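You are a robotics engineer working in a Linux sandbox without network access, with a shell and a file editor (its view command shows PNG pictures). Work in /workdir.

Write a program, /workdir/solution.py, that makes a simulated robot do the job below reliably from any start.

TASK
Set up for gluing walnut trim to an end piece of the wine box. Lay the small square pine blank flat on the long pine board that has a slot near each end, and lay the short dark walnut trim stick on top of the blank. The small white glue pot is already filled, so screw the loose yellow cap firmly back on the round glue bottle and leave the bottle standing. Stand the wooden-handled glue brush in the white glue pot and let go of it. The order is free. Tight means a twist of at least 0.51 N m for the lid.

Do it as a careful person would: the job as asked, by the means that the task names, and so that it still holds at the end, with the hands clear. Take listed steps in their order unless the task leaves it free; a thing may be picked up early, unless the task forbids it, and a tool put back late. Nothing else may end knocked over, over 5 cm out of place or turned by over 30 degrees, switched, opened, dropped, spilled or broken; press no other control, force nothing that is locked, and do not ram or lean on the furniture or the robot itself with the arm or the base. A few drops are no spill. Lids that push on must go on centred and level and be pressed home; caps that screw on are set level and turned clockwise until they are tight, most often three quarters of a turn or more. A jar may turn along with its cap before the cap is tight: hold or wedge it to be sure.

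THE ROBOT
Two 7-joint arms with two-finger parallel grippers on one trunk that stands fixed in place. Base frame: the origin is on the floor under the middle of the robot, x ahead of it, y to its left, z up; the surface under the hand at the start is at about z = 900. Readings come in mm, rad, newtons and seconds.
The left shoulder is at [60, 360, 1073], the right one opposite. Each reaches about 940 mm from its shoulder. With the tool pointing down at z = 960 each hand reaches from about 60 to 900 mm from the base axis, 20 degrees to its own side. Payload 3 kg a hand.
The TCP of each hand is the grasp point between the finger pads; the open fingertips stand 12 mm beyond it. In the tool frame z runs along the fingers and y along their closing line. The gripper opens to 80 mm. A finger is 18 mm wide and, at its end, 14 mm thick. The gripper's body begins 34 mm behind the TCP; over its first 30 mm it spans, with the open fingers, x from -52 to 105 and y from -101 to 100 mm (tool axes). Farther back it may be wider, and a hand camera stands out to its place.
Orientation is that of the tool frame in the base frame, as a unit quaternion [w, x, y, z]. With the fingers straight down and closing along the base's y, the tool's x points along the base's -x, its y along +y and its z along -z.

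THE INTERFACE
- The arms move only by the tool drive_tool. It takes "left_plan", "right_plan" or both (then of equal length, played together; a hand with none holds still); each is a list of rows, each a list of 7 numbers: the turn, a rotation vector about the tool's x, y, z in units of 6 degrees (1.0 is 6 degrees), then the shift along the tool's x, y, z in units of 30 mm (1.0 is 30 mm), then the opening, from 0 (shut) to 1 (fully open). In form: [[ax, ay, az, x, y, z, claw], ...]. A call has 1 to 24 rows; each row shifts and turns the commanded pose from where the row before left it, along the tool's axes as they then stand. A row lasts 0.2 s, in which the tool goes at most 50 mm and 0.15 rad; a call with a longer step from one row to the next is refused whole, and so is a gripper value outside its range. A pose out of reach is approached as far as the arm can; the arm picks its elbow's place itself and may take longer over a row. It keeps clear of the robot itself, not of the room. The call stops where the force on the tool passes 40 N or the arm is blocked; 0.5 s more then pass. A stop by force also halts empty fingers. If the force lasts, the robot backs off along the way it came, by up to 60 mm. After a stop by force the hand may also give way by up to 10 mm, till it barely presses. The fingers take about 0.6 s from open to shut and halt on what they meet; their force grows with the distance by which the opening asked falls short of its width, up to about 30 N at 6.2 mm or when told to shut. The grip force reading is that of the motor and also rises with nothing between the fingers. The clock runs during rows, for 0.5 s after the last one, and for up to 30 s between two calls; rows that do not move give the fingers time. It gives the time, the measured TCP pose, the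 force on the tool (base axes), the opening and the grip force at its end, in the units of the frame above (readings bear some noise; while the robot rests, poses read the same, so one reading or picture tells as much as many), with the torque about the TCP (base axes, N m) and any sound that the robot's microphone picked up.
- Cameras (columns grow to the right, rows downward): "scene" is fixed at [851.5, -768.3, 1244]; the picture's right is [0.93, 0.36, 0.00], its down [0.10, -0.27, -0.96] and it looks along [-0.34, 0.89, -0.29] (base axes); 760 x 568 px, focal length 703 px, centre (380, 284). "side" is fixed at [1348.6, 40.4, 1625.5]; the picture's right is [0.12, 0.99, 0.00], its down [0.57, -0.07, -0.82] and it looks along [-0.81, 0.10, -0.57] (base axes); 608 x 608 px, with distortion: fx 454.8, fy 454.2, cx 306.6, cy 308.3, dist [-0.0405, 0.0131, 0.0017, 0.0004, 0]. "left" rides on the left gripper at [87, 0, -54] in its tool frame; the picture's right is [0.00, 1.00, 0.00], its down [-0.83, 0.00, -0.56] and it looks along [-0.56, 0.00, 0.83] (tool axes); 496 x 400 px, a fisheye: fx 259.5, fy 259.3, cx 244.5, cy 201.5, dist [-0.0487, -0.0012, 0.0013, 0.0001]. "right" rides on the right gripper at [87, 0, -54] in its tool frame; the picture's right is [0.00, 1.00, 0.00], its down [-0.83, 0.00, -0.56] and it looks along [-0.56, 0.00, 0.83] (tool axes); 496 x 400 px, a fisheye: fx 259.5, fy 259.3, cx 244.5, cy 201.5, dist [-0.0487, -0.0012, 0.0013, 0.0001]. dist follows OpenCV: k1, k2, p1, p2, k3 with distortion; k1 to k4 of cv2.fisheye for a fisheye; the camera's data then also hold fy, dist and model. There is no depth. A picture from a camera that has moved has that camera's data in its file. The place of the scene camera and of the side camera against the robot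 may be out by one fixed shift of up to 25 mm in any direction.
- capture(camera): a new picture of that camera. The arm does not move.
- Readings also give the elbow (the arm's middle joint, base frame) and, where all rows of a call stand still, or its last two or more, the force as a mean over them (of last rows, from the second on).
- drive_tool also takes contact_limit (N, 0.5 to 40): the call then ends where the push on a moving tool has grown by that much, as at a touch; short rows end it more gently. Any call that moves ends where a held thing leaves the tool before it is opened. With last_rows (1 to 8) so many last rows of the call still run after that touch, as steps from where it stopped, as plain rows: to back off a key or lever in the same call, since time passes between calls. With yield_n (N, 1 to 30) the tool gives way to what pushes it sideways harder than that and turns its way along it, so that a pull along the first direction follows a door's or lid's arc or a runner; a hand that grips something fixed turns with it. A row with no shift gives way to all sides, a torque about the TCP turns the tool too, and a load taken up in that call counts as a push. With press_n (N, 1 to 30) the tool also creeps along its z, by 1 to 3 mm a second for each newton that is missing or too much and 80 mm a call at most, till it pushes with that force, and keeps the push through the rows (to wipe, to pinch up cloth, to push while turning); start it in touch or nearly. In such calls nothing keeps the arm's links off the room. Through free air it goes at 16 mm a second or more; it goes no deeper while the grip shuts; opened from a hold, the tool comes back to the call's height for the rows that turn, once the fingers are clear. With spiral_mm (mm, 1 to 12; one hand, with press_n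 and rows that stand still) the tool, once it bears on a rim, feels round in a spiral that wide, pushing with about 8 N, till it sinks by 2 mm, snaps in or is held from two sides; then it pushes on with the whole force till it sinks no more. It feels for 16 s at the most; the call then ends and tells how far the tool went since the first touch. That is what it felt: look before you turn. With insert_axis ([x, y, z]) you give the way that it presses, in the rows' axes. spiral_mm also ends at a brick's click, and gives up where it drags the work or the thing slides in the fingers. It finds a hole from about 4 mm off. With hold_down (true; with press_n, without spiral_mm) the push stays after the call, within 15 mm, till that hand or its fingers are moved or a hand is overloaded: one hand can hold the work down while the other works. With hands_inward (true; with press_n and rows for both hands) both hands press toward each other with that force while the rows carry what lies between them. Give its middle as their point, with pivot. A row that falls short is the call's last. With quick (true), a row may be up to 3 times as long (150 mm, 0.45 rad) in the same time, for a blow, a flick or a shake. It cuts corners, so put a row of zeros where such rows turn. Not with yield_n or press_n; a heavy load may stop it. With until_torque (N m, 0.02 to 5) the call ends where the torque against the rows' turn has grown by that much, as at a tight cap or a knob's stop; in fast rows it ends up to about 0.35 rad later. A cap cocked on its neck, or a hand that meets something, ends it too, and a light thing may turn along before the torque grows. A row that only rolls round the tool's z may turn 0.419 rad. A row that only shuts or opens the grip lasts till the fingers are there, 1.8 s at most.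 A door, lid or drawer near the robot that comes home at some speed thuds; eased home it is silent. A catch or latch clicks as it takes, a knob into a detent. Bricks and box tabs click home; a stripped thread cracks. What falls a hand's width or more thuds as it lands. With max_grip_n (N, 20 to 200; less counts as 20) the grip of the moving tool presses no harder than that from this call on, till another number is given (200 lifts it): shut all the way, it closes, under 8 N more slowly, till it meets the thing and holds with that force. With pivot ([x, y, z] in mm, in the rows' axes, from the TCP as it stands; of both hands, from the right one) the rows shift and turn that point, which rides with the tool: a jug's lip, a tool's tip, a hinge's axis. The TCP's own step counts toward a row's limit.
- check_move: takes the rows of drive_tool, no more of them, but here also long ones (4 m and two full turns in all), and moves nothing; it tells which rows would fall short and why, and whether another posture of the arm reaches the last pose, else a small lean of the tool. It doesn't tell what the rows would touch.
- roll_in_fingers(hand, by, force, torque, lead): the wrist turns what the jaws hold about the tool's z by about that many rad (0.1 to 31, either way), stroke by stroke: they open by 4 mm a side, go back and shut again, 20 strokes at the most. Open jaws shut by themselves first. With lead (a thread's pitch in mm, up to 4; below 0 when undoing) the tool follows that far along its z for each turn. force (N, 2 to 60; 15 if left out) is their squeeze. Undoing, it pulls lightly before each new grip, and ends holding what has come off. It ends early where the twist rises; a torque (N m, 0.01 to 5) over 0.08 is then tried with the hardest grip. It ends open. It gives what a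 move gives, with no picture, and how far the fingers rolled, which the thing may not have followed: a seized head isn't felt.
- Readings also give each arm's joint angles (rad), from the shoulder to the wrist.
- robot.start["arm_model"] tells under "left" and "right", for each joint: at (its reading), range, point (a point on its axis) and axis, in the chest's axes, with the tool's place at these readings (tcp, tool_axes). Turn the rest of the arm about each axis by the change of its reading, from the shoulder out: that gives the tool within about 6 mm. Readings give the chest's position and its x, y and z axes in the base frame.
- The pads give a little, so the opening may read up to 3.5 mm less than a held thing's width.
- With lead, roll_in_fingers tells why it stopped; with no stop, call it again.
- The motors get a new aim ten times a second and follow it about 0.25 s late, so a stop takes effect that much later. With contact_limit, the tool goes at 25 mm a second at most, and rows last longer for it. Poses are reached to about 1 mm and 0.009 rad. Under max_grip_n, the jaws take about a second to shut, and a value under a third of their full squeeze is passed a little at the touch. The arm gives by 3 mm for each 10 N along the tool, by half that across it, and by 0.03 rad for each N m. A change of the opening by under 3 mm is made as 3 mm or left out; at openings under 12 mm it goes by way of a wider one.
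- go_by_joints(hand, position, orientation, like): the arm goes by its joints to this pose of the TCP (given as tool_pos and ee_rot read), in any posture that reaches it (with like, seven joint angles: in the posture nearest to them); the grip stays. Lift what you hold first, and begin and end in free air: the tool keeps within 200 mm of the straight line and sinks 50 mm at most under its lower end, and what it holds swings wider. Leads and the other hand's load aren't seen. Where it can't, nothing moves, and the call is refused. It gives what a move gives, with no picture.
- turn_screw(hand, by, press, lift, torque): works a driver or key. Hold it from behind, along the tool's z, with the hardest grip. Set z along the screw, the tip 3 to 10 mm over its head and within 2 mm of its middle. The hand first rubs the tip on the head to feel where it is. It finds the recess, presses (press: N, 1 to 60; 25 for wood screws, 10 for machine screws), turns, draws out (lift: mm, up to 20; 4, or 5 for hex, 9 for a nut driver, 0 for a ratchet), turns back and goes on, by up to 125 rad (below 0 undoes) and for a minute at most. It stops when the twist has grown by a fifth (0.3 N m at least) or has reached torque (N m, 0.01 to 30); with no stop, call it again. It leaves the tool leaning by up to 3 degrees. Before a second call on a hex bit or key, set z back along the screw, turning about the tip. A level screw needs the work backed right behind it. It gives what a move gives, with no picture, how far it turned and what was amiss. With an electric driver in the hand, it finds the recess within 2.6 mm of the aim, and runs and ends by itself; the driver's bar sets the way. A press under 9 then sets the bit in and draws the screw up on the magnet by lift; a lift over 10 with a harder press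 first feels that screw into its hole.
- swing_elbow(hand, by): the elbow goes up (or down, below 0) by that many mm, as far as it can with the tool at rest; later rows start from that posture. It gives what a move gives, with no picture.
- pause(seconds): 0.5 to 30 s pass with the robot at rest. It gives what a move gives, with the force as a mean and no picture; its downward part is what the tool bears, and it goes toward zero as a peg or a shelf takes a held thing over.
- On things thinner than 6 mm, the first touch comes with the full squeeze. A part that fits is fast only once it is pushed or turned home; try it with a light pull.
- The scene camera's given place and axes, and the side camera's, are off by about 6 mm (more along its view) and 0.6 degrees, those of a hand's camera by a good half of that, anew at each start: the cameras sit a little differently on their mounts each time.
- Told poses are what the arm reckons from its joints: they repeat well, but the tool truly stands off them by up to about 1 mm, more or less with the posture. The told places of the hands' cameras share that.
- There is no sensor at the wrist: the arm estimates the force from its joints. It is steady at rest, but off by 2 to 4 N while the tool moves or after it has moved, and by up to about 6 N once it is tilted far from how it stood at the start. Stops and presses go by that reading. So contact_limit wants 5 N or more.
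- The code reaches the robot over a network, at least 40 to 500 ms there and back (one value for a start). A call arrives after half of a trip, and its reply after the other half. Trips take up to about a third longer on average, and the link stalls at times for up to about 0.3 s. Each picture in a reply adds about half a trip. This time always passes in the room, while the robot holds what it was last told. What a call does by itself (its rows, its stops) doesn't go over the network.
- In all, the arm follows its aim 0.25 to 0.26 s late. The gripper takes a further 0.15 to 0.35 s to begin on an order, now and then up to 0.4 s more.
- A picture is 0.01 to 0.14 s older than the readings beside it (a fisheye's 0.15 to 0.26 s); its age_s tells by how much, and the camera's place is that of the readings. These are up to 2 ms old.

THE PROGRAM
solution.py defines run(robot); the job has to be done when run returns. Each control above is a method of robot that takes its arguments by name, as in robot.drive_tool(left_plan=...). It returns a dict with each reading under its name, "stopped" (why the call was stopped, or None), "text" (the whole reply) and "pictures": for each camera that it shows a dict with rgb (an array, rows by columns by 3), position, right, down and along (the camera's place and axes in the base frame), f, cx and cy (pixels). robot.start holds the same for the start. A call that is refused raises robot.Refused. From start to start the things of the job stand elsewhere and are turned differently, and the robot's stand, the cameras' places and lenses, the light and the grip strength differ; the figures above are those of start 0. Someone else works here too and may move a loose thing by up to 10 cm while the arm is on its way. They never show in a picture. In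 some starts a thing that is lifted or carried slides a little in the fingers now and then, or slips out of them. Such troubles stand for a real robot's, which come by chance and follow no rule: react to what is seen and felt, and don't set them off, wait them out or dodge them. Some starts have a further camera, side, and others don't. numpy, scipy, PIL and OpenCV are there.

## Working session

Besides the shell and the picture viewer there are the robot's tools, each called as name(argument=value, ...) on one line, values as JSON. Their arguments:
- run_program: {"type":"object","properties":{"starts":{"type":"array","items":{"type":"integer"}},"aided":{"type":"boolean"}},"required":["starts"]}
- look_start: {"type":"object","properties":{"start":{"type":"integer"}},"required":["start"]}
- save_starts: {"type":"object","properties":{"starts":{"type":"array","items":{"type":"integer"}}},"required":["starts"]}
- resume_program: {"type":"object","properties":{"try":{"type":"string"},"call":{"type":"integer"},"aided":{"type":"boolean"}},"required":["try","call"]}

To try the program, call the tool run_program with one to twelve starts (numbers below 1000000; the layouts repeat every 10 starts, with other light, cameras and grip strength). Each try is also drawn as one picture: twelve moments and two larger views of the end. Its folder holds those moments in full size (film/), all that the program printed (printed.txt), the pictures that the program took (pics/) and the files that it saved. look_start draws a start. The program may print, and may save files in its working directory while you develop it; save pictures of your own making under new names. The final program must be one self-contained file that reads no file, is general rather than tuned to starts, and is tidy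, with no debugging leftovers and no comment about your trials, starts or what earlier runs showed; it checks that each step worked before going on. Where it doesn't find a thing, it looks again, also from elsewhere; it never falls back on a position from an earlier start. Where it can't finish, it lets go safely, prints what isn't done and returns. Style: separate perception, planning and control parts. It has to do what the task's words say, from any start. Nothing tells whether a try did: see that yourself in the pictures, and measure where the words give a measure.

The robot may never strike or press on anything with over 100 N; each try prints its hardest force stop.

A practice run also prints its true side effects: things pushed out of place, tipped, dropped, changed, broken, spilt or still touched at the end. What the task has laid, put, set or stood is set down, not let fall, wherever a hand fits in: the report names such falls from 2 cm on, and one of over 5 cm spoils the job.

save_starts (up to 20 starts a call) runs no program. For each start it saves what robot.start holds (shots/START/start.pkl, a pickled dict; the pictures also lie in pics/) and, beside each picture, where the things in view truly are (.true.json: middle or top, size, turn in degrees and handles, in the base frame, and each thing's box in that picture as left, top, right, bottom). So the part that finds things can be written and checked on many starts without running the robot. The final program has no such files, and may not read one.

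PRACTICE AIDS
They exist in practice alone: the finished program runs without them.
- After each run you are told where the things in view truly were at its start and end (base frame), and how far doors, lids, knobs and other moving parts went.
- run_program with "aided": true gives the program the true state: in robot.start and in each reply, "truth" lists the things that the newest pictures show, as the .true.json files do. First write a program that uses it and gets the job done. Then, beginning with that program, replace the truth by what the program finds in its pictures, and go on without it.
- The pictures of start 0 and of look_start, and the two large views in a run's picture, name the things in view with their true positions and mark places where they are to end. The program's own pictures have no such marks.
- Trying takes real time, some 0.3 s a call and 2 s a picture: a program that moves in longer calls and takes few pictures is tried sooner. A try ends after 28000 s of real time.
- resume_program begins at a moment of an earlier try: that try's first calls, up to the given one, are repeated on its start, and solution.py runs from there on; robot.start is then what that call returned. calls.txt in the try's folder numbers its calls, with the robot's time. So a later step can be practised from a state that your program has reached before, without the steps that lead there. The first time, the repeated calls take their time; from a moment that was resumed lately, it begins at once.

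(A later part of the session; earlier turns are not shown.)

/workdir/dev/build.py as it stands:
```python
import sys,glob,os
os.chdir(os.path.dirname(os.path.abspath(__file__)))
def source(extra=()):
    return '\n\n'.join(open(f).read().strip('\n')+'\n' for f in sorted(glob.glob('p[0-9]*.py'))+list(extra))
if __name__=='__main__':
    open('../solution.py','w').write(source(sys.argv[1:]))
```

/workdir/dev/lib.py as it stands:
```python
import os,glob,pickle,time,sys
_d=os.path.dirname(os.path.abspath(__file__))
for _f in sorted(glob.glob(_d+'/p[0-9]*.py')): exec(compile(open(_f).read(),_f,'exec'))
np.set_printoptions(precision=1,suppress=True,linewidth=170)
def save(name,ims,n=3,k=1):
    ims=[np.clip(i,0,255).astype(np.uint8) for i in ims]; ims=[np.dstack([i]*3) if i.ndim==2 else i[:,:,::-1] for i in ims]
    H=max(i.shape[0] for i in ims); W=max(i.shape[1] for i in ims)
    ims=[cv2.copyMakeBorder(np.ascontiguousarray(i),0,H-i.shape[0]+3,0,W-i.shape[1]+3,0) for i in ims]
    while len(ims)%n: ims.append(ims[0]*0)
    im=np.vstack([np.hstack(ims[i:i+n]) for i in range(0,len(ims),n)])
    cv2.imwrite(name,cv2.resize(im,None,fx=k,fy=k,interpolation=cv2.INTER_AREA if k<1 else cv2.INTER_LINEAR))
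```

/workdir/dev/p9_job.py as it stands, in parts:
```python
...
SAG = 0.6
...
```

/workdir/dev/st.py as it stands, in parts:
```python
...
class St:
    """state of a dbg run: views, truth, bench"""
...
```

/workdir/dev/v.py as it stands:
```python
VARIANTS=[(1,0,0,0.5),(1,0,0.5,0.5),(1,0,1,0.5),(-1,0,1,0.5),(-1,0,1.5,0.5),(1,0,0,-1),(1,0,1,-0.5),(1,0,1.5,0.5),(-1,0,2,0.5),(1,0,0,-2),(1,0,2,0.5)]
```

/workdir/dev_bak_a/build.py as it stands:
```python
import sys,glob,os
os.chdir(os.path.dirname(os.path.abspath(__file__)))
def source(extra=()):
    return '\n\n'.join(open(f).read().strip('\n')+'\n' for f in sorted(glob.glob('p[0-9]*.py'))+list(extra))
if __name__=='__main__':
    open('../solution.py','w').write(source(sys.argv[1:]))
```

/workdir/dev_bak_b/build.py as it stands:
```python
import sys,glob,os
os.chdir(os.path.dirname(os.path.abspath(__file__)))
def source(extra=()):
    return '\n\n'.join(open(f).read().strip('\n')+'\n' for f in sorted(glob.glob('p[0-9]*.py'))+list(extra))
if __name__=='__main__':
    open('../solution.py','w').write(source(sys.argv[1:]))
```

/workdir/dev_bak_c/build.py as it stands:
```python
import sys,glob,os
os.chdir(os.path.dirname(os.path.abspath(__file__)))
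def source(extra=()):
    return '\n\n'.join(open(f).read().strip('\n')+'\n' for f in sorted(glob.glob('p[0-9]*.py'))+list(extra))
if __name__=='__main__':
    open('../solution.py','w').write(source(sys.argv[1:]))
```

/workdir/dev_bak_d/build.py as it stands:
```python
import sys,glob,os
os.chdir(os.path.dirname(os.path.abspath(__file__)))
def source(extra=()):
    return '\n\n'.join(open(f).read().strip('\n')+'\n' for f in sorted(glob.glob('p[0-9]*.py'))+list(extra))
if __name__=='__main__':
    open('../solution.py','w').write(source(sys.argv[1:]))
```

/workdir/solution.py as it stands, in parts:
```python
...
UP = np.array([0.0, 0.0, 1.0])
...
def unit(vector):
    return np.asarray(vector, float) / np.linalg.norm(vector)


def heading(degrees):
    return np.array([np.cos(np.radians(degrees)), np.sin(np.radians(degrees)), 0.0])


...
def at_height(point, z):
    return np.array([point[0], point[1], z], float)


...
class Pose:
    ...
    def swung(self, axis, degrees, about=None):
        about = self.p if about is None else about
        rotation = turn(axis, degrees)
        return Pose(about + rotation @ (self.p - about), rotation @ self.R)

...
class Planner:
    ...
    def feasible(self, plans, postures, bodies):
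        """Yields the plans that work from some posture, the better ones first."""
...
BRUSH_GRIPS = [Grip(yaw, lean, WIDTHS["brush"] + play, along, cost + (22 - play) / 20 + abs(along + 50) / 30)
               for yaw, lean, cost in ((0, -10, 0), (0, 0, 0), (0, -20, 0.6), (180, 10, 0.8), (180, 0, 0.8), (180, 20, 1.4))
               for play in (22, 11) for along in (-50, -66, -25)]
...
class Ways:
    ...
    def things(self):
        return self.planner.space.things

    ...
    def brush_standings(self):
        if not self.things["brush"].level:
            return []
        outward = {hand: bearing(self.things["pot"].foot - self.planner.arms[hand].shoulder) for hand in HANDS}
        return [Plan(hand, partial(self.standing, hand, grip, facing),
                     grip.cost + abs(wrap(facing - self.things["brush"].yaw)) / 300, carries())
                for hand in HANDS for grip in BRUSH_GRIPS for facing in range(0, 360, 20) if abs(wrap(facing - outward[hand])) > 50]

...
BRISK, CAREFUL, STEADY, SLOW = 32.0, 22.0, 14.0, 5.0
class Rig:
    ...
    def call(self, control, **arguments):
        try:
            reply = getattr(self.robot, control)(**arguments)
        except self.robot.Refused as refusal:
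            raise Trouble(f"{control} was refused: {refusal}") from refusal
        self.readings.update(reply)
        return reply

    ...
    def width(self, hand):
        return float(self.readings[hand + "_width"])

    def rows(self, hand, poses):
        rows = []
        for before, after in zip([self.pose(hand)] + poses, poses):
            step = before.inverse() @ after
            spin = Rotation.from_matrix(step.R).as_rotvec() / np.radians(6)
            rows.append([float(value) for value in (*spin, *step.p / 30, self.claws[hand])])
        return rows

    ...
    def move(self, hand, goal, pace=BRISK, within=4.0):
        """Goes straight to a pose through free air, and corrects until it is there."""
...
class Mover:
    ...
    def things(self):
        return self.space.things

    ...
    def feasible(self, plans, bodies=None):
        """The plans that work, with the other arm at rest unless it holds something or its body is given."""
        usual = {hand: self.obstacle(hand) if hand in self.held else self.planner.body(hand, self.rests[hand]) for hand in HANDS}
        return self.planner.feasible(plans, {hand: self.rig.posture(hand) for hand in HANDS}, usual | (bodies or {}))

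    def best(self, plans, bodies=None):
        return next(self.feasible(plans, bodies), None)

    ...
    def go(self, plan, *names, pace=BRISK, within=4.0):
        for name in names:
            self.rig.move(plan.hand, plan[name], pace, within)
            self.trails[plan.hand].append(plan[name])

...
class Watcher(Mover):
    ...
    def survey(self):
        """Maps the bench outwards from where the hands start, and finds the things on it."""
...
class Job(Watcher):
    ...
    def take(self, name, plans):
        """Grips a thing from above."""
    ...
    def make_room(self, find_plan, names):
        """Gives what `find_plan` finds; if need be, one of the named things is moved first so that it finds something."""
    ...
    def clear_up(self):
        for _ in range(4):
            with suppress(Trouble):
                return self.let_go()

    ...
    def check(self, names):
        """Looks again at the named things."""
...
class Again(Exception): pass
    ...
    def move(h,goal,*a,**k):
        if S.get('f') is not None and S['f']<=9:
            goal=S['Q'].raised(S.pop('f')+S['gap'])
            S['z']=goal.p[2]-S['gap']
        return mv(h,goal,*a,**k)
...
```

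```bash
cd /workdir/runs; for d in 041_start*; do echo "== $d"; cat $d/samples.txt | sed 's/nat //; s/rel /| /; s/gap /g/; s/loc /| /'; done
```

```text
== 041_start60
l 0 -10 -66 0 0.60 0.02 | 1.06 0.00 g1.0 | -67 0 20 w 12.9 ok r 697 rad -33
l 0 -10 -50 0 0.56 -0.38 | 1.22 -0.53 g1.7 | -51 -0 18 w 12.9 ok r 697 rad -33
l 0 0 -50 0 0.56 -0.22 | -1.10 -0.44 g1.4 | -52 1 8 w 12.9 palm r 701 rad -53
l 0 -10 -50 180 0.43 0.09 | -0.54 0.07 g0.9 | -49 1 17 w 12.9 ok r 697 rad 28
l 0 0 -50 180 0.60 -0.21 | 1.64 -0.21 g1.5 | -50 1 7 w 12.9 ok r 699 rad 28
l 0 -10 -50 180 0.50 -0.23 | 0.47 0.04 g0.2 | -50 1 17 w 12.9 ok r 698 rad 28
l 0 -10 -50 180 0.67 -0.14 | -0.96 -0.33 g0.6 | -49 1 18 w 12.9 ok r 697 rad 28
l 0 -10 -50 180 0.66 -0.08 | -1.13 0.15 g1.8 | -49 1 18 w 12.9 ok r 697 rad 28
l 0 -10 -50 180 0.69 -0.07 | 1.22 -0.13 g0.3 | -49 -1 17 w 12.9 ok r 699 rad 48
l 0 -20 -50 180 0.59 0.29 | 0.86 0.54 g1.5 | -44 0 27 w 12.9 ok r 698 rad 48
l 0 -10 -50 180 0.46 0.03 | -0.11 0.14 g0.0 | -49 0 17 w 12.9 ok r 697 rad 28
l 0 0 -66 180 0.61 -0.17 | 1.07 -0.16 g-0.1 | -67 -1 8 w 12.9 palm r 700 rad 48
l 0 0 -50 0 0.46 -0.35 | 1.39 -0.26 g1.0 | -52 1 8 w 12.9 ok r 700 rad -53
l 0 -10 -66 0 0.54 -0.17 | 1.12 0.06 g1.3 | -67 1 22 w 12.9 ok r 702 rad -73
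== 041_start61
l 180 20 -66 0 0.60 0.06 | 1.19 0.24 g1.4 | 60 0 32 w 12.9 ok r 791 rad 66
l 0 -20 -50 0 -3.02 0.02 | -0.61 0.11 g0.1 | -44 0 32 w 12.9 palm r 790 rad 66
== 041_start63
l 0 0 -50 0 -2.11 0.06 | -1.06 0.15 g0.0 | -50 0 10 w 13.2 ok r 771 rad -58
l 0 0 -50 0 0.57 0.12 | 0.53 -0.13 g1.8 | -50 0 8 w 13.2 ok r 772 rad -58
l 0 0 -50 0 0.47 -0.19 | -0.05 -0.19 g0.0 | -51 0 7 w 13.2 ok r 769 rad -38
l 0 0 -50 0 -5.58 0.02 | -0.36 0.12 g1.7 | -50 0 13 w 13.2 ok r 770 rad -38
l 0 -20 -50 0 -4.16 -0.12 | -0.49 -0.33 g0.1 | -43 0 32 w 13.2 palm r 769 rad 43
== 041_start64
l 0 -20 -66 0 0.66 -0.34 | 1.12 -0.07 g1.3 | -61 -0 33 w 12.9 ok r 709 rad 93
l 0 -20 -66 0 0.59 0.33 | 0.04 0.63 g0.8 | -62 -0 33 w 12.9 ok r 709 rad 93
l 0 -20 -66 0 0.56 0.07 | -0.48 0.15 g2.3 | -62 0 32 w 12.9 ok r 708 rad 93
r 0 -10 -50 0 0.45 -0.16 | 0.37 -0.35 g-0.2 | -47 -1 17 w 12.9 away r 889 rad 21
r 0 -10 -50 0 0.53 0.20 | 0.76 0.18 g1.1 | -48 -1 17 w 12.9 away r 889 rad -20
r 0 -10 -50 90 1.79 0.22 | 1.34 0.36 g0.2 | -47 -1 14 w 10.1 ok r 889 rad -20
r 0 -10 -66 90 1.92 0.11 | 0.22 0.28 g1.1 | -64 -2 16 w 10.1 ok r 890 rad -20
r 0 -10 -66 90 1.64 0.22 | -1.14 0.36 g0.2 | -65 -1 17 w 10.1 ok r 890 rad -20
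r 0 -10 -66 90 1.72 -0.07 | -0.71 -0.00 g0.3 | -66 -1 18 w 10.1 ok r 889 rad -20
r 0 -10 -50 90 1.86 0.07 | 1.22 -0.04 g0.1 | -49 -1 15 w 10.1 ok r 890 rad -20
r 0 -10 -50 90 1.80 0.12 | -1.13 0.24 g0.0 | -47 -2 14 w 10.1 ok r 890 rad -20
r 0 -20 -50 90 1.78 0.06 | -0.84 0.28 g-0.3 | -43 -1 23 w 10.1 ok r 888 rad -20
r 0 -20 -50 90 1.81 -0.01 | 1.25 0.01 g0.1 | -45 -1 23 w 10.1 ok r 889 rad -20
== 041_start65
l 0 0 -50 0 0.38 0.09 | -0.80 -0.02 g0.1 | -53 0 8 w 13.0 palm r 719 rad -45
l 0 0 -50 180 -1.20 0.10 | 0.74 0.04 g0.1 | -53 -0 10 w 13.0 ok r 720 rad -65
l 0 0 -50 180 0.48 -0.39 | -0.97 -0.25 g0.1 | -53 -0 9 w 13.0 ok r 720 rad -65
l 0 0 -25 180 0.36 -0.23 | -0.77 -0.45 g0.7 | -27 1 8 w 13.0 ok r 717 rad -45
l 0 0 -50 180 0.35 -0.15 | 1.45 0.05 g1.5 | -50 -0 8 w 13.0 palm r 721 rad -65
== 041_start66
l 0 0 -50 0 -4.20 -0.05 | -1.08 -0.10 g0.0 | -53 -0 11 w 13.0 ok r 695 rad -41
l 0 0 -50 0 0.47 -0.34 | 0.86 -0.48 g1.1 | -52 0 8 w 13.0 ok r 695 rad -41
l 0 0 -25 0 -1.90 -0.07 | 1.13 -0.03 g0.0 | -26 -0 10 w 13.0 palm r 695 rad -41
l 0 0 -66 180 -7.07 -0.01 | 1.51 0.11 g1.2 | -71 0 18 w 13.0 palm r 705 rad 80
== 041_start67
l 0 -10 -25 0 0.52 0.02 | -0.51 0.17 g0.4 | -23 0 13 w 13.2 ok r 675 rad -73
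l 0 0 -25 0 0.54 0.12 | -1.25 -0.35 g1.0 | -25 0 8 w 13.2 ok r 671 rad -33
l 0 -10 -25 0 -1.76 0.03 | 0.86 0.05 g0.1 | -23 0 16 w 13.2 ok r 672 rad -53
l 0 0 -25 0 0.54 0.31 | 1.13 0.13 g0.8 | -25 0 8 w 13.2 ok r 676 rad -33
l 0 0 -25 0 0.49 0.01 | 0.55 -0.13 g1.4 | -24 -0 8 w 13.2 ok r 675 rad -33
l 0 0 -25 0 -14.78 -0.03 | -0.10 0.03 g0.0 | -24 0 21 w 12.7 ok r 677 rad -53
l 0 -10 -25 0 -3.66 0.03 | 0.91 -0.04 g0.0 | -23 0 16 w 13.2 ok r 676 rad -53
l 0 0 -25 0 0.49 0.01 | 0.39 -0.00 g0.1 | -25 -1 8 w 13.2 palm r 675 rad -33
l 0 0 -50 180 -2.72 -0.03 | -0.97 -0.01 g1.8 | -52 0 12 w 13.2 ok r 680 rad -73
l 0 0 -50 180 -6.63 -0.03 | -0.75 0.03 g1.9 | -51 0 15 w 13.2 ok r 682 rad -73
== 041_start68
l 0 0 -50 0 0.54 -0.14 | 0.30 0.07 g0.9 | -51 -0 8 w 13.1 ok r 523 rad 74
l 0 -10 -66 0 0.47 0.05 | -0.58 -0.13 g0.9 | -65 -0 21 w 13.1 ok r 523 rad 75
l 0 -10 -66 0 0.43 -0.06 | 0.42 -0.19 g0.8 | -65 -0 21 w 13.1 ok r 523 rad 74
l 0 -10 -50 0 0.51 0.13 | -0.19 -0.02 g0.1 | -50 -0 18 w 13.1 palm r 528 rad -108
l 0 0 -25 180 0.46 0.25 | 0.01 0.07 g1.0 | -25 0 7 w 13.1 ok r 520 rad 54
l 0 0 -50 180 0.60 -0.34 | -0.37 -0.38 g1.1 | -51 0 7 w 13.1 ok r 522 rad 74
l 0 0 -25 180 0.52 -0.09 | -0.04 0.13 g0.1 | -25 0 9 w 13.1 ok r 522 rad 74
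l 0 0 -50 180 0.42 0.21 | 1.30 0.41 g0.0 | -51 -0 8 w 13.1 ok r 523 rad 74
l 0 0 -66 180 0.54 -0.10 | -0.25 -0.27 g0.7 | -67 0 8 w 13.1 ok r 522 rad 74
l 0 0 -66 180 0.43 0.01 | -0.35 -0.05 g0.3 | -67 -1 8 w 13.1 palm r 523 rad 74
l 0 0 -50 0 0.43 -0.18 | -0.05 -0.34 g0.1 | -50 -1 8 w 13.1 ok r 521 rad -67
l 0 0 -66 0 0.58 -0.04 | -0.14 -0.06 g1.3 | -67 -0 8 w 13.1 ok r 524 rad -87
l 0 0 -50 0 0.49 -0.22 | -0.72 -0.17 g0.1 | -50 0 7 w 13.1 ok r 524 rad -87
== 041_start69
l 0 0 -50 0 0.49 -0.01 | 0.03 -0.01 g0.2 | -51 -0 9 w 13.3 ok r 872 rad -53
l 0 0 -50 0 0.25 -0.42 | -0.59 -0.48 g0.0 | -49 0 9 w 13.3 ok r 872 rad -53
l 0 0 -25 0 0.15 -0.29 | -0.53 -0.31 g1.0 | -25 -0 8 w 13.3 ok r 873 rad -53
l 0 0 -50 0 0.39 -0.70 | 1.44 -0.99 g1.3 | -50 0 9 w 13.3 palm r 874 rad -53
l 0 -10 -50 180 0.62 -0.51 | -0.44 -0.36 g0.9 | -49 1 18 w 13.3 ok r 874 rad -53
l 0 -20 -50 180 0.58 -0.08 | -1.09 0.16 g1.0 | -46 2 26 w 13.0 ok r 872 rad 48
l 0 -20 -50 180 0.52 -0.24 | 0.23 -0.08 g1.1 | -46 2 26 w 13.0 ok r 873 rad 48
l 0 -20 -66 180 0.54 -0.66 | -0.06 -0.81 g0.9 | -61 2 32 w 13.0 ok r 872 rad 48
l 0 -20 -50 180 0.60 -0.12 | -1.21 -0.13 g0.2 | -46 2 25 w 13.0 away r 872 rad 48
== 041_start72
l 0 0 -66 0 0.44 -0.18 | 0.74 -0.33 g1.2 | -69 1 9 w 13.0 ok r 610 rad 60
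l 0 -10 -50 0 0.42 0.56 | -0.60 0.53 g0.0 | -52 0 19 w 13.0 ok r 610 rad 60
l 0 -10 -50 0 -1.83 0.09 | 1.04 0.03 g1.2 | -54 -0 22 w 13.0 palm r 608 rad 40
l 0 -10 -66 90 1.68 0.14 | 1.10 0.23 g2.2 | -65 0 18 w 10.1 ok r 616 rad 100
l 0 -10 -50 90 0.11 -1.28 | -0.77 -1.38 g0.0 | -54 0 18 w 10.1 ok r 609 rad 60
l 0 -10 -50 90 -2.12 0.05 | -0.84 -0.20 g2.1 | -46 1 18 w 10.1 ok r 609 rad 60
l 0 -10 -50 90 -3.88 -0.01 | 0.10 -0.08 g0.0 | -49 1 20 w 10.1 ok r 610 rad 60
l 0 0 -66 90 1.79 0.01 | -0.36 -0.10 g-0.1 | -68 0 4 w 10.1 ok r 610 rad 60
l 0 -10 -66 90 -1.51 0.02 | 0.14 -0.18 g0.2 | -66 0 22 w 10.1 ok r 613 rad 80
l 0 -10 -50 90 1.86 0.09 | -1.24 -0.14 g0.8 | -54 1 14 w 10.1 ok r 609 rad 60
```

```bash
cd /workdir
ls runs/041_start66/pics | tail -40 | head -30 | tr '\n' ' '; cat /tmp/v.py; cat dev/st.py; cat dev/p1_view.py | head -130
```

```text
541_left.json 541_left.png 545_left.json 545_left.png 552_left.json 552_left.png 610_left.json 610_left.png 614_left.json 614_left.png 618_left.json 618_left.png 623_left.json 623_left.png 627_left.json 627_left.png 631_left.json 631_left.png 636_left.json 636_left.png 639_left.json 639_left.png 643_left.json 643_left.png 651_left.json 651_left.png 662_left.json 662_left.png 665_left.json 665_left.png import sys; sys.path.insert(0,'/workdir/dev')
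from st import *
ims=[]; C={}
for a in sys.argv[2:]:
    r,i=a.split(':'); r=r if '_' in r else f'023_start{r}'; s=C.setdefault(r,None) or St(r); C[r]=s; i=int(i); v=s.view(i); im=v.rgb.astype(np.float32)
    im[v.clear==0]*=.75
    for k,t in s.known(i).items():
        if t.name in OUTLINES:
            for e in OUTLINES[t.name]:
                for u in v.project(t.frame.carry(e.points)):
                    if abs(u).max()<1000: cv2.circle(im,tuple(int(x) for x in u),1,(255,0,0),-1)
    cv2.putText(im,a,(5,390),0,.5,(0,255,0)); ims.append(im)
save('/tmp/a.png',ims,int(sys.argv[1]))
from lib import *
import pickle
class St:
    """state of a dbg run: views, truth, bench"""
    def __init__(s,run):
        S=s.S=pickle.load(open(f'/workdir/runs/{run}/state.pkl','rb'))
        s.mounts={h:Pose(*m) for h,m in S['mounts'].items()}; s.n=S['n']; s.pics=S['pics']; s.start=S['start']
        b=S['bench']; s._b=b; s.run=run; s._bench=None
    @property
    def bench(s):
        if s._bench is None:
            b=s._b; g=Grid(b[2],b[3],b[4]); f=f'/workdir/runs/{s.run}/plain.npy'
            if len(b)>7: plain=b[7]
            elif os.path.exists(f): plain=np.load(f)
            else:
                plain=ndimage.morphological_gradient(np.nan_to_num(blend([s.view(i) for i in range(s.n) if s.pics[i][1]['position'][2]>1290][:40],g.points(BENCH),LIGHT),nan=-9),3)<0.22; np.save(f,plain)
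            s._bench=Bench(Pose(b[0],b[1]),g,b[5],b[6],plain)
        return s._bench
    def view(s,i): p=s.pics[i]; return View(p[0],p[1],p[2],s.mounts)
    def known(s,i): return {k:Thing(*v) for k,v in s.pics[i][5].items()}
    def truth(s,i,k,name=None):
        t=s.pics[i][3][k]; c=np.array(t['centre'],float); name=name or k
        return Thing(name,c-UP*SIZES[k][2]/2,t['yaw'])
    def planner(s,i):
        chest=Pose(np.array(s.start["chest position"],float),np.array(s.start["chest axes"],float).T)
        P=Planner({h:Arm(s.start['arm_model'][h],chest) for h in HANDS}); P.space=Space(s.bench,s.known(i)); return P
def crop(v,p,r=70,k=4,cue=None):
    u=v.project(np.array([p]))[0]; im=v.rgb if cue is None else np.dstack([np.clip(v.cues[cue]/CUE_SCALE*255,0,255)]*3)
    return cv2.resize(cv2.getRectSubPix(np.ascontiguousarray(im,np.float32),(2*r,2*r),tuple(map(float,u))),None,fx=k,fy=k,interpolation=cv2.INTER_CUBIC)
def edge_scores(views,t):
    return np.array([np.nanmean(np.clip(p[:,0]-p[:,1],-.5,1)) if np.isfinite(p).any() else np.nan for p in profiles(views,t,np.array([-2.2,2.2]))]).round(2).tolist()
# ---------------------------------------------------------------- perception: cameras

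CAMERA = Pose.facing([87.0, 0.0, -54.0], [-0.559, 0.0, 0.829], np.array([0.0, 1.0, 0.0]))


def corners(low, high):
    return np.array(list(itertools.product(*zip(low, high))), float)


@dataclass(frozen=True)
class Grid:
    """Level square cells; an array on the grid is indexed [x, y]."""
    origin: np.ndarray
    cell: float
    shape: tuple

    @staticmethod
    def between(low, high, cell):
        low = np.floor(np.asarray(low[:2]) / cell) * cell
        return Grid(low, cell, tuple(np.ceil((np.asarray(high[:2]) - low) / cell).astype(int) + 1))

    @staticmethod
    def around(point, radius, cell):
        return Grid.between(np.asarray(point[:2]) - radius, np.asarray(point[:2]) + radius, cell)

    def points(self, z):
        xy = np.moveaxis(np.indices(self.shape, np.float32), 0, -1) * self.cell + self.origin.astype(np.float32)
        return np.dstack([xy, np.full(self.shape, z, np.float32)])

    def point(self, index, z=BENCH):
        return at_height(self.origin + np.asarray(index) * self.cell, z)

    def index(self, points):
        return (np.asarray(points)[..., :2] - self.origin) / self.cell

    def read(self, array, points, outside=0.0):
        index = np.moveaxis(self.index(points), -1, 0)
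        return ndimage.map_coordinates(array, index, order=0, cval=outside)


LIGHT, PINE, WALNUT, YELLOW, ORANGE, GREY = range(6)
CUE_SCALE = 2048


def ramp(values, start, end):
    return np.clip((values - start) / (end - start), 0, 1)


def colour_cues(rgb, clear):
    """Brightness and the likeness to five colours, all judged against the bench's wood in the same picture."""
    red, green, blue = np.moveaxis(np.log(cv2.GaussianBlur(rgb, None, 0.6) + 6), -1, 0)
    light, warmth, redness = (red + green) / 2, red - blue, red - green
    wood = clear & (warmth > 0.14) & (warmth < 0.5) & (light > 4.8)
    wood = wood if wood.sum() > 500 else clear
    light, warmth, redness = (plane - np.median(plane[wood]) for plane in (light, warmth, redness))
    return np.array([light,
                     light + 2 * warmth - redness,
                     ramp(-light, 0.15, 0.6) * (0.35 + 0.65 * ramp(redness, -0.01, 0.06)),
                     ramp(warmth - 2.5 * redness, 0.1, 0.45),
                     ramp(warmth, 0.08, 0.33) * ramp(redness, 0.02, 0.08) * ramp(light, -0.7, -0.4),
                     ramp(-warmth, 0.0, 0.4) * ramp(light, -0.8, -0.5)])


class View:
    """One picture of a hand's fisheye camera. `mounts` holds each camera's offset from its told place."""

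    def __init__(self, hand, picture, opening, mounts):
        self.hand, self.mounts = hand, mounts
        axes = np.column_stack([picture["right"], picture["down"], picture["along"]])
        self.told = Pose(np.array(picture["position"], float), Rotation.from_matrix(axes).as_matrix())
        self.focal = np.array([picture["f"], picture["fy"]], np.float32)
        self.middle = np.array([picture["cx"], picture["cy"]], np.float32)
        self.lens = np.array(picture["dist"], float)
        self.rgb = np.ascontiguousarray(picture["rgb"], np.uint8)
        self.clear = self.unhidden(opening)
        self.cues = (colour_cues(self.rgb.astype(np.float32), self.clear > 0) * CUE_SCALE).astype(np.int16)

    @property
    def pose(self):
        return self.told @ self.mounts[self.hand]

    def image_of(self, local):
        radius = np.hypot(local[..., 0], local[..., 1]) + 1e-6
        angle = np.arctan2(radius, local[..., 2])
        bent = angle * np.polyval([*self.lens[::-1], 1.0], np.minimum(angle, 1.5) ** 2)
        return (local[..., :2] * (bent / radius)[..., None] * self.focal + self.middle).astype(np.float32)

    def project(self, points):
        return self.image_of(self.pose.local(points))

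    def unhidden(self, opening):
        """The pixels inside the lens's circle that the gripper does not cover."""
        mask = np.zeros(self.rgb.shape[:2], np.uint8)
        cv2.circle(mask, tuple(int(v) for v in self.middle), int(1.02 * self.focal[0]), 1, -1)
        half = opening / 2
        for side in (np.array([1, 1, 1]), np.array([1, -1, 1])):
            tip = corners([-9, half, -10], [9, half + 16, 12]) * side
            root = corners([-10, half + 8, -36], [12, half + 31, -20]) * side
            for part in (tip, np.vstack([tip[::2], root])):
                cv2.fillConvexPoly(mask, cv2.convexHull(self.image_of(CAMERA.local(part)).astype(np.int32)), 0)
        body = self.image_of(CAMERA.local([[15, y, -34] for y in range(-120, 121, 10)]))
        cv2.fillPoly(mask, [np.vstack([body, [[2000, 2000], [-2000, 2000]]]).astype(np.int32)], 0)
        return cv2.erode(mask, cv2.getStructuringElement(cv2.MORPH_ELLIPSE, (21, 21)))

    def hide(self, points):
        """Leaves out the pixels covered by a body with these outer points."""
        hull = cv2.convexHull(self.project(points).astype(np.int32))
        cv2.fillConvexPoly(self.clear, hull, 0)
        cv2.polylines(self.clear, [hull], True, 0, 12)

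    def sample(self, points, cue=None):
        """The colours, or one cue, at these points in space, and whether they are seen."""
        pixels = self.project(points)
        flat = pixels.reshape(-1, pixels.shape[-2], 2)
        image, scale = (self.rgb, 1) if cue is None else (self.cues[cue], CUE_SCALE)
        values = cv2.remap(image, flat, None, cv2.INTER_LINEAR) / np.float32(scale)
        seen = cv2.remap(self.clear, flat, None, cv2.INTER_NEAREST) > 0
        return values.reshape(pixels.shape[:-1] + values.shape[2:]), seen.reshape(pixels.shape[:-1])


def nearness(view, points):
    """How much a view counts at these points: the more, the nearer and steeper it looks at them."""
    rays = view.pose.p - points
    return (rays[..., 2] * 200 / (rays ** 2).sum(-1)) ** 3


def weighted_mean(sights):
    """Of (values, weights) pairs; NaN where all weights are zero."""
    total = weights = 0.0
    for values, weight in sights:
```

```bash
cd /workdir; cat > /tmp/held.py <<'E'
import sys,glob,json,re,os,numpy as np,cv2
ims=[]
for run in sys.argv[1:]:
    n=0
    for f in sorted(glob.glob(f'/workdir/runs/{run}/pics/*.json'),key=lambda f:int(os.path.basename(f).split('_')[0])):
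        if 'true' in f: continue
        im=cv2.imread(f[:-5]+'.png')
        if im is None or im.shape[:2]!=(400,496): continue
        c=im[230:260,238:252].reshape(-1,3).mean(0); l=im[215:250,205:215].reshape(-1,3).mean(0)
        if c[2]>c[0]*1.7 and l.max()<90 and n<2 and int(os.path.basename(f).split('_')[0])>60:
            n+=1; im=im[100:,150:340].copy(); cv2.putText(im,run[-2:]+':'+os.path.basename(f)[:4],(2,12),0,.45,(0,255,0)); ims.append(im)
print(len(ims)); ims=ims[:14]
while len(ims)%7: ims.append(ims[0]*0)
cv2.imwrite('/tmp/a.png',np.vstack([np.hstack(ims[i:i+7]) for i in range(0,len(ims),7)]))
E
python3 /tmp/held.py 041_start60 041_start61 041_start63 041_start64 041_start66 041_start67 041_start68 041_start69 041_start72
```

```text
4
```

View /tmp/a.png

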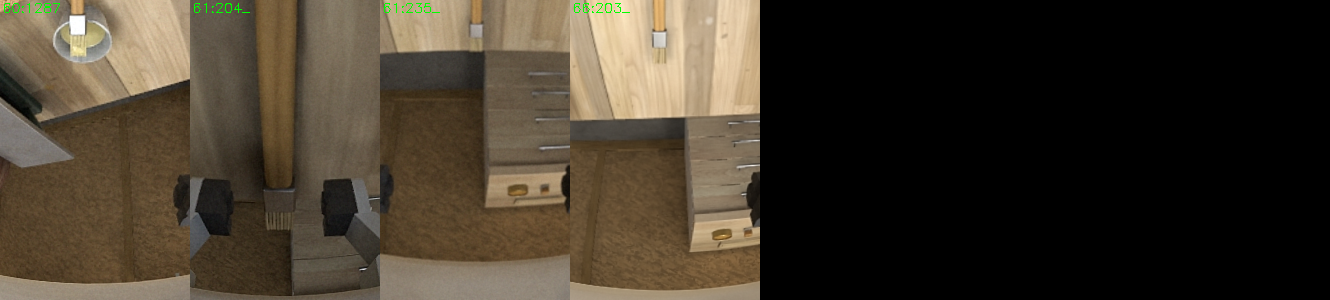

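```bash
cd /workdir; cat > /tmp/held.py <<'E'
import sys,glob; sys.path.insert(0,'/workdir/dev')
from st import *
ims=[]
for d in sorted(glob.glob('/workdir/runs/027_start*')):
    s=St(os.path.basename(d))
    for i,p in enumerate(s.pics):
        if 12.4<p[2]<13.6 and p[1]['along'][2]>-0.999 and 'brush' in p[3] and p[3]['brush']['centre'][2]>950:
            im=np.ascontiguousarray(p[1]['rgb'][:,155:335]); cv2.putText(im,d[-2:]+':%d'%i,(2,12),0,.45,(0,255,0)); ims.append(im.astype(np.float32))
print(len(ims)); save('/tmp/a.png',ims[:14],7)
E
python3 /tmp/held.py
```

```text
9
```

View /tmp/a.png

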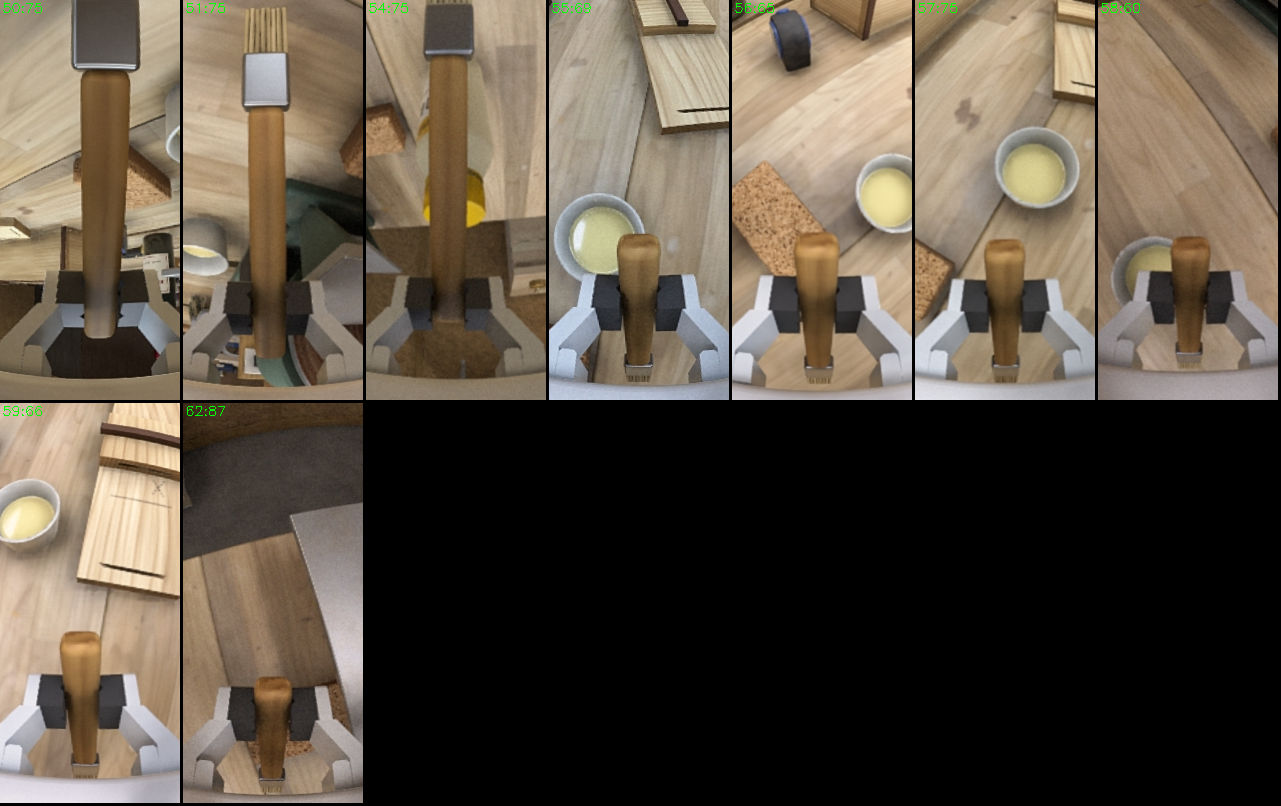

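```bash
cd /workdir/dev; cat > e11.py <<'E'
import time as _tm, pickle as _pk
def run(robot):
    job=Job(robot); rig=job.rig; job.survey(); t0=_tm.time()
    rng=np.random.default_rng(int(abs(robot.start['left_tool_pos'][0])*10)+1); data=[]
    def B(): return next((x for x in rig.readings.get('truth') or [] if x['name']=='glue brush'),{})
    def pic(h):
        rig.call('pause',seconds=.5); p=rig.call('capture',camera=h)['pictures'][h]; P=rig.pose(h); return p,rig.width(h),P.p,P.R,B()
    for n in range(16):
        if _tm.time()-t0>1500 or 'brush' in job.missing: break
        jit={g:rng.uniform(0,1.6) for g in BRUSH_GRIPS}
        try:
            job.make_room(lambda: job.best(job.ways.brush_standings()), ("brush", "bottle"))
            plan=job.take('brush',job.feasible([replace(p,cost=p.cost+jit[p.draft.args[1]]+rng.uniform(0,1)) for p in job.ways.brush_standings()]))
            h=plan.hand; g=plan.draft.args[1]; F=job.things['brush'].frame; pics=[pic(h)]
            axis=plan["grip"].R.T@heading(job.things["brush"].yaw); dip=-np.degrees(np.arcsin((rig.pose(h).R@axis)[2]))
            job.go(plan,"lift","turning","turned","tipped","near",pace=CAREFUL); pics.append(pic(h))
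            job.go(plan,"over",pace=STEADY,within=1); pics.append(pic(h))
            pose=plan["over"].swung(np.cross(UP,-plan["set"].R[:,2]),dip); a=unit(at_height(pose.R[:,2],0)); b=np.cross(UP,a); rows=[];rhs=[]
            for ang in (-4,4):
                rig.move(h,pose.swung(a,ang),SLOW,0.6); rig.call('pause',seconds=.5)
                d=np.degrees(np.cross(Rotation.from_matrix(rig.pose(h).R@pose.R.T).as_rotvec(),UP))
                m=heading(B()['yaw']+90); rows.append([m@a,m@b]); rhs.append(-m@d)
            u,s=np.linalg.lstsq(np.array(rows),np.array(rhs),rcond=None)[0]
            data.append(dict(hand=h,grip=(g.yaw,g.lean,g.along),frame=(F.p,F.R),pics=pics,u=u,s=s,dip=dip,mounts={k:(m.p,m.R) for k,m in rig.mounts.items()}))
            _pk.dump(data,open('pairs.pkl','wb'))
            job.clear_up()
        except Impasse: break
        except Trouble as e:
            job.clear_up()
            try: job.check(('pot','brush'))
            except Trouble as e: print(e)
    print(' '.join('%.1f'%d['u'] for d in data))
E
python3 build.py e11.py; python3 -m py_compile ../solution.py
```

```text
(no output)
```

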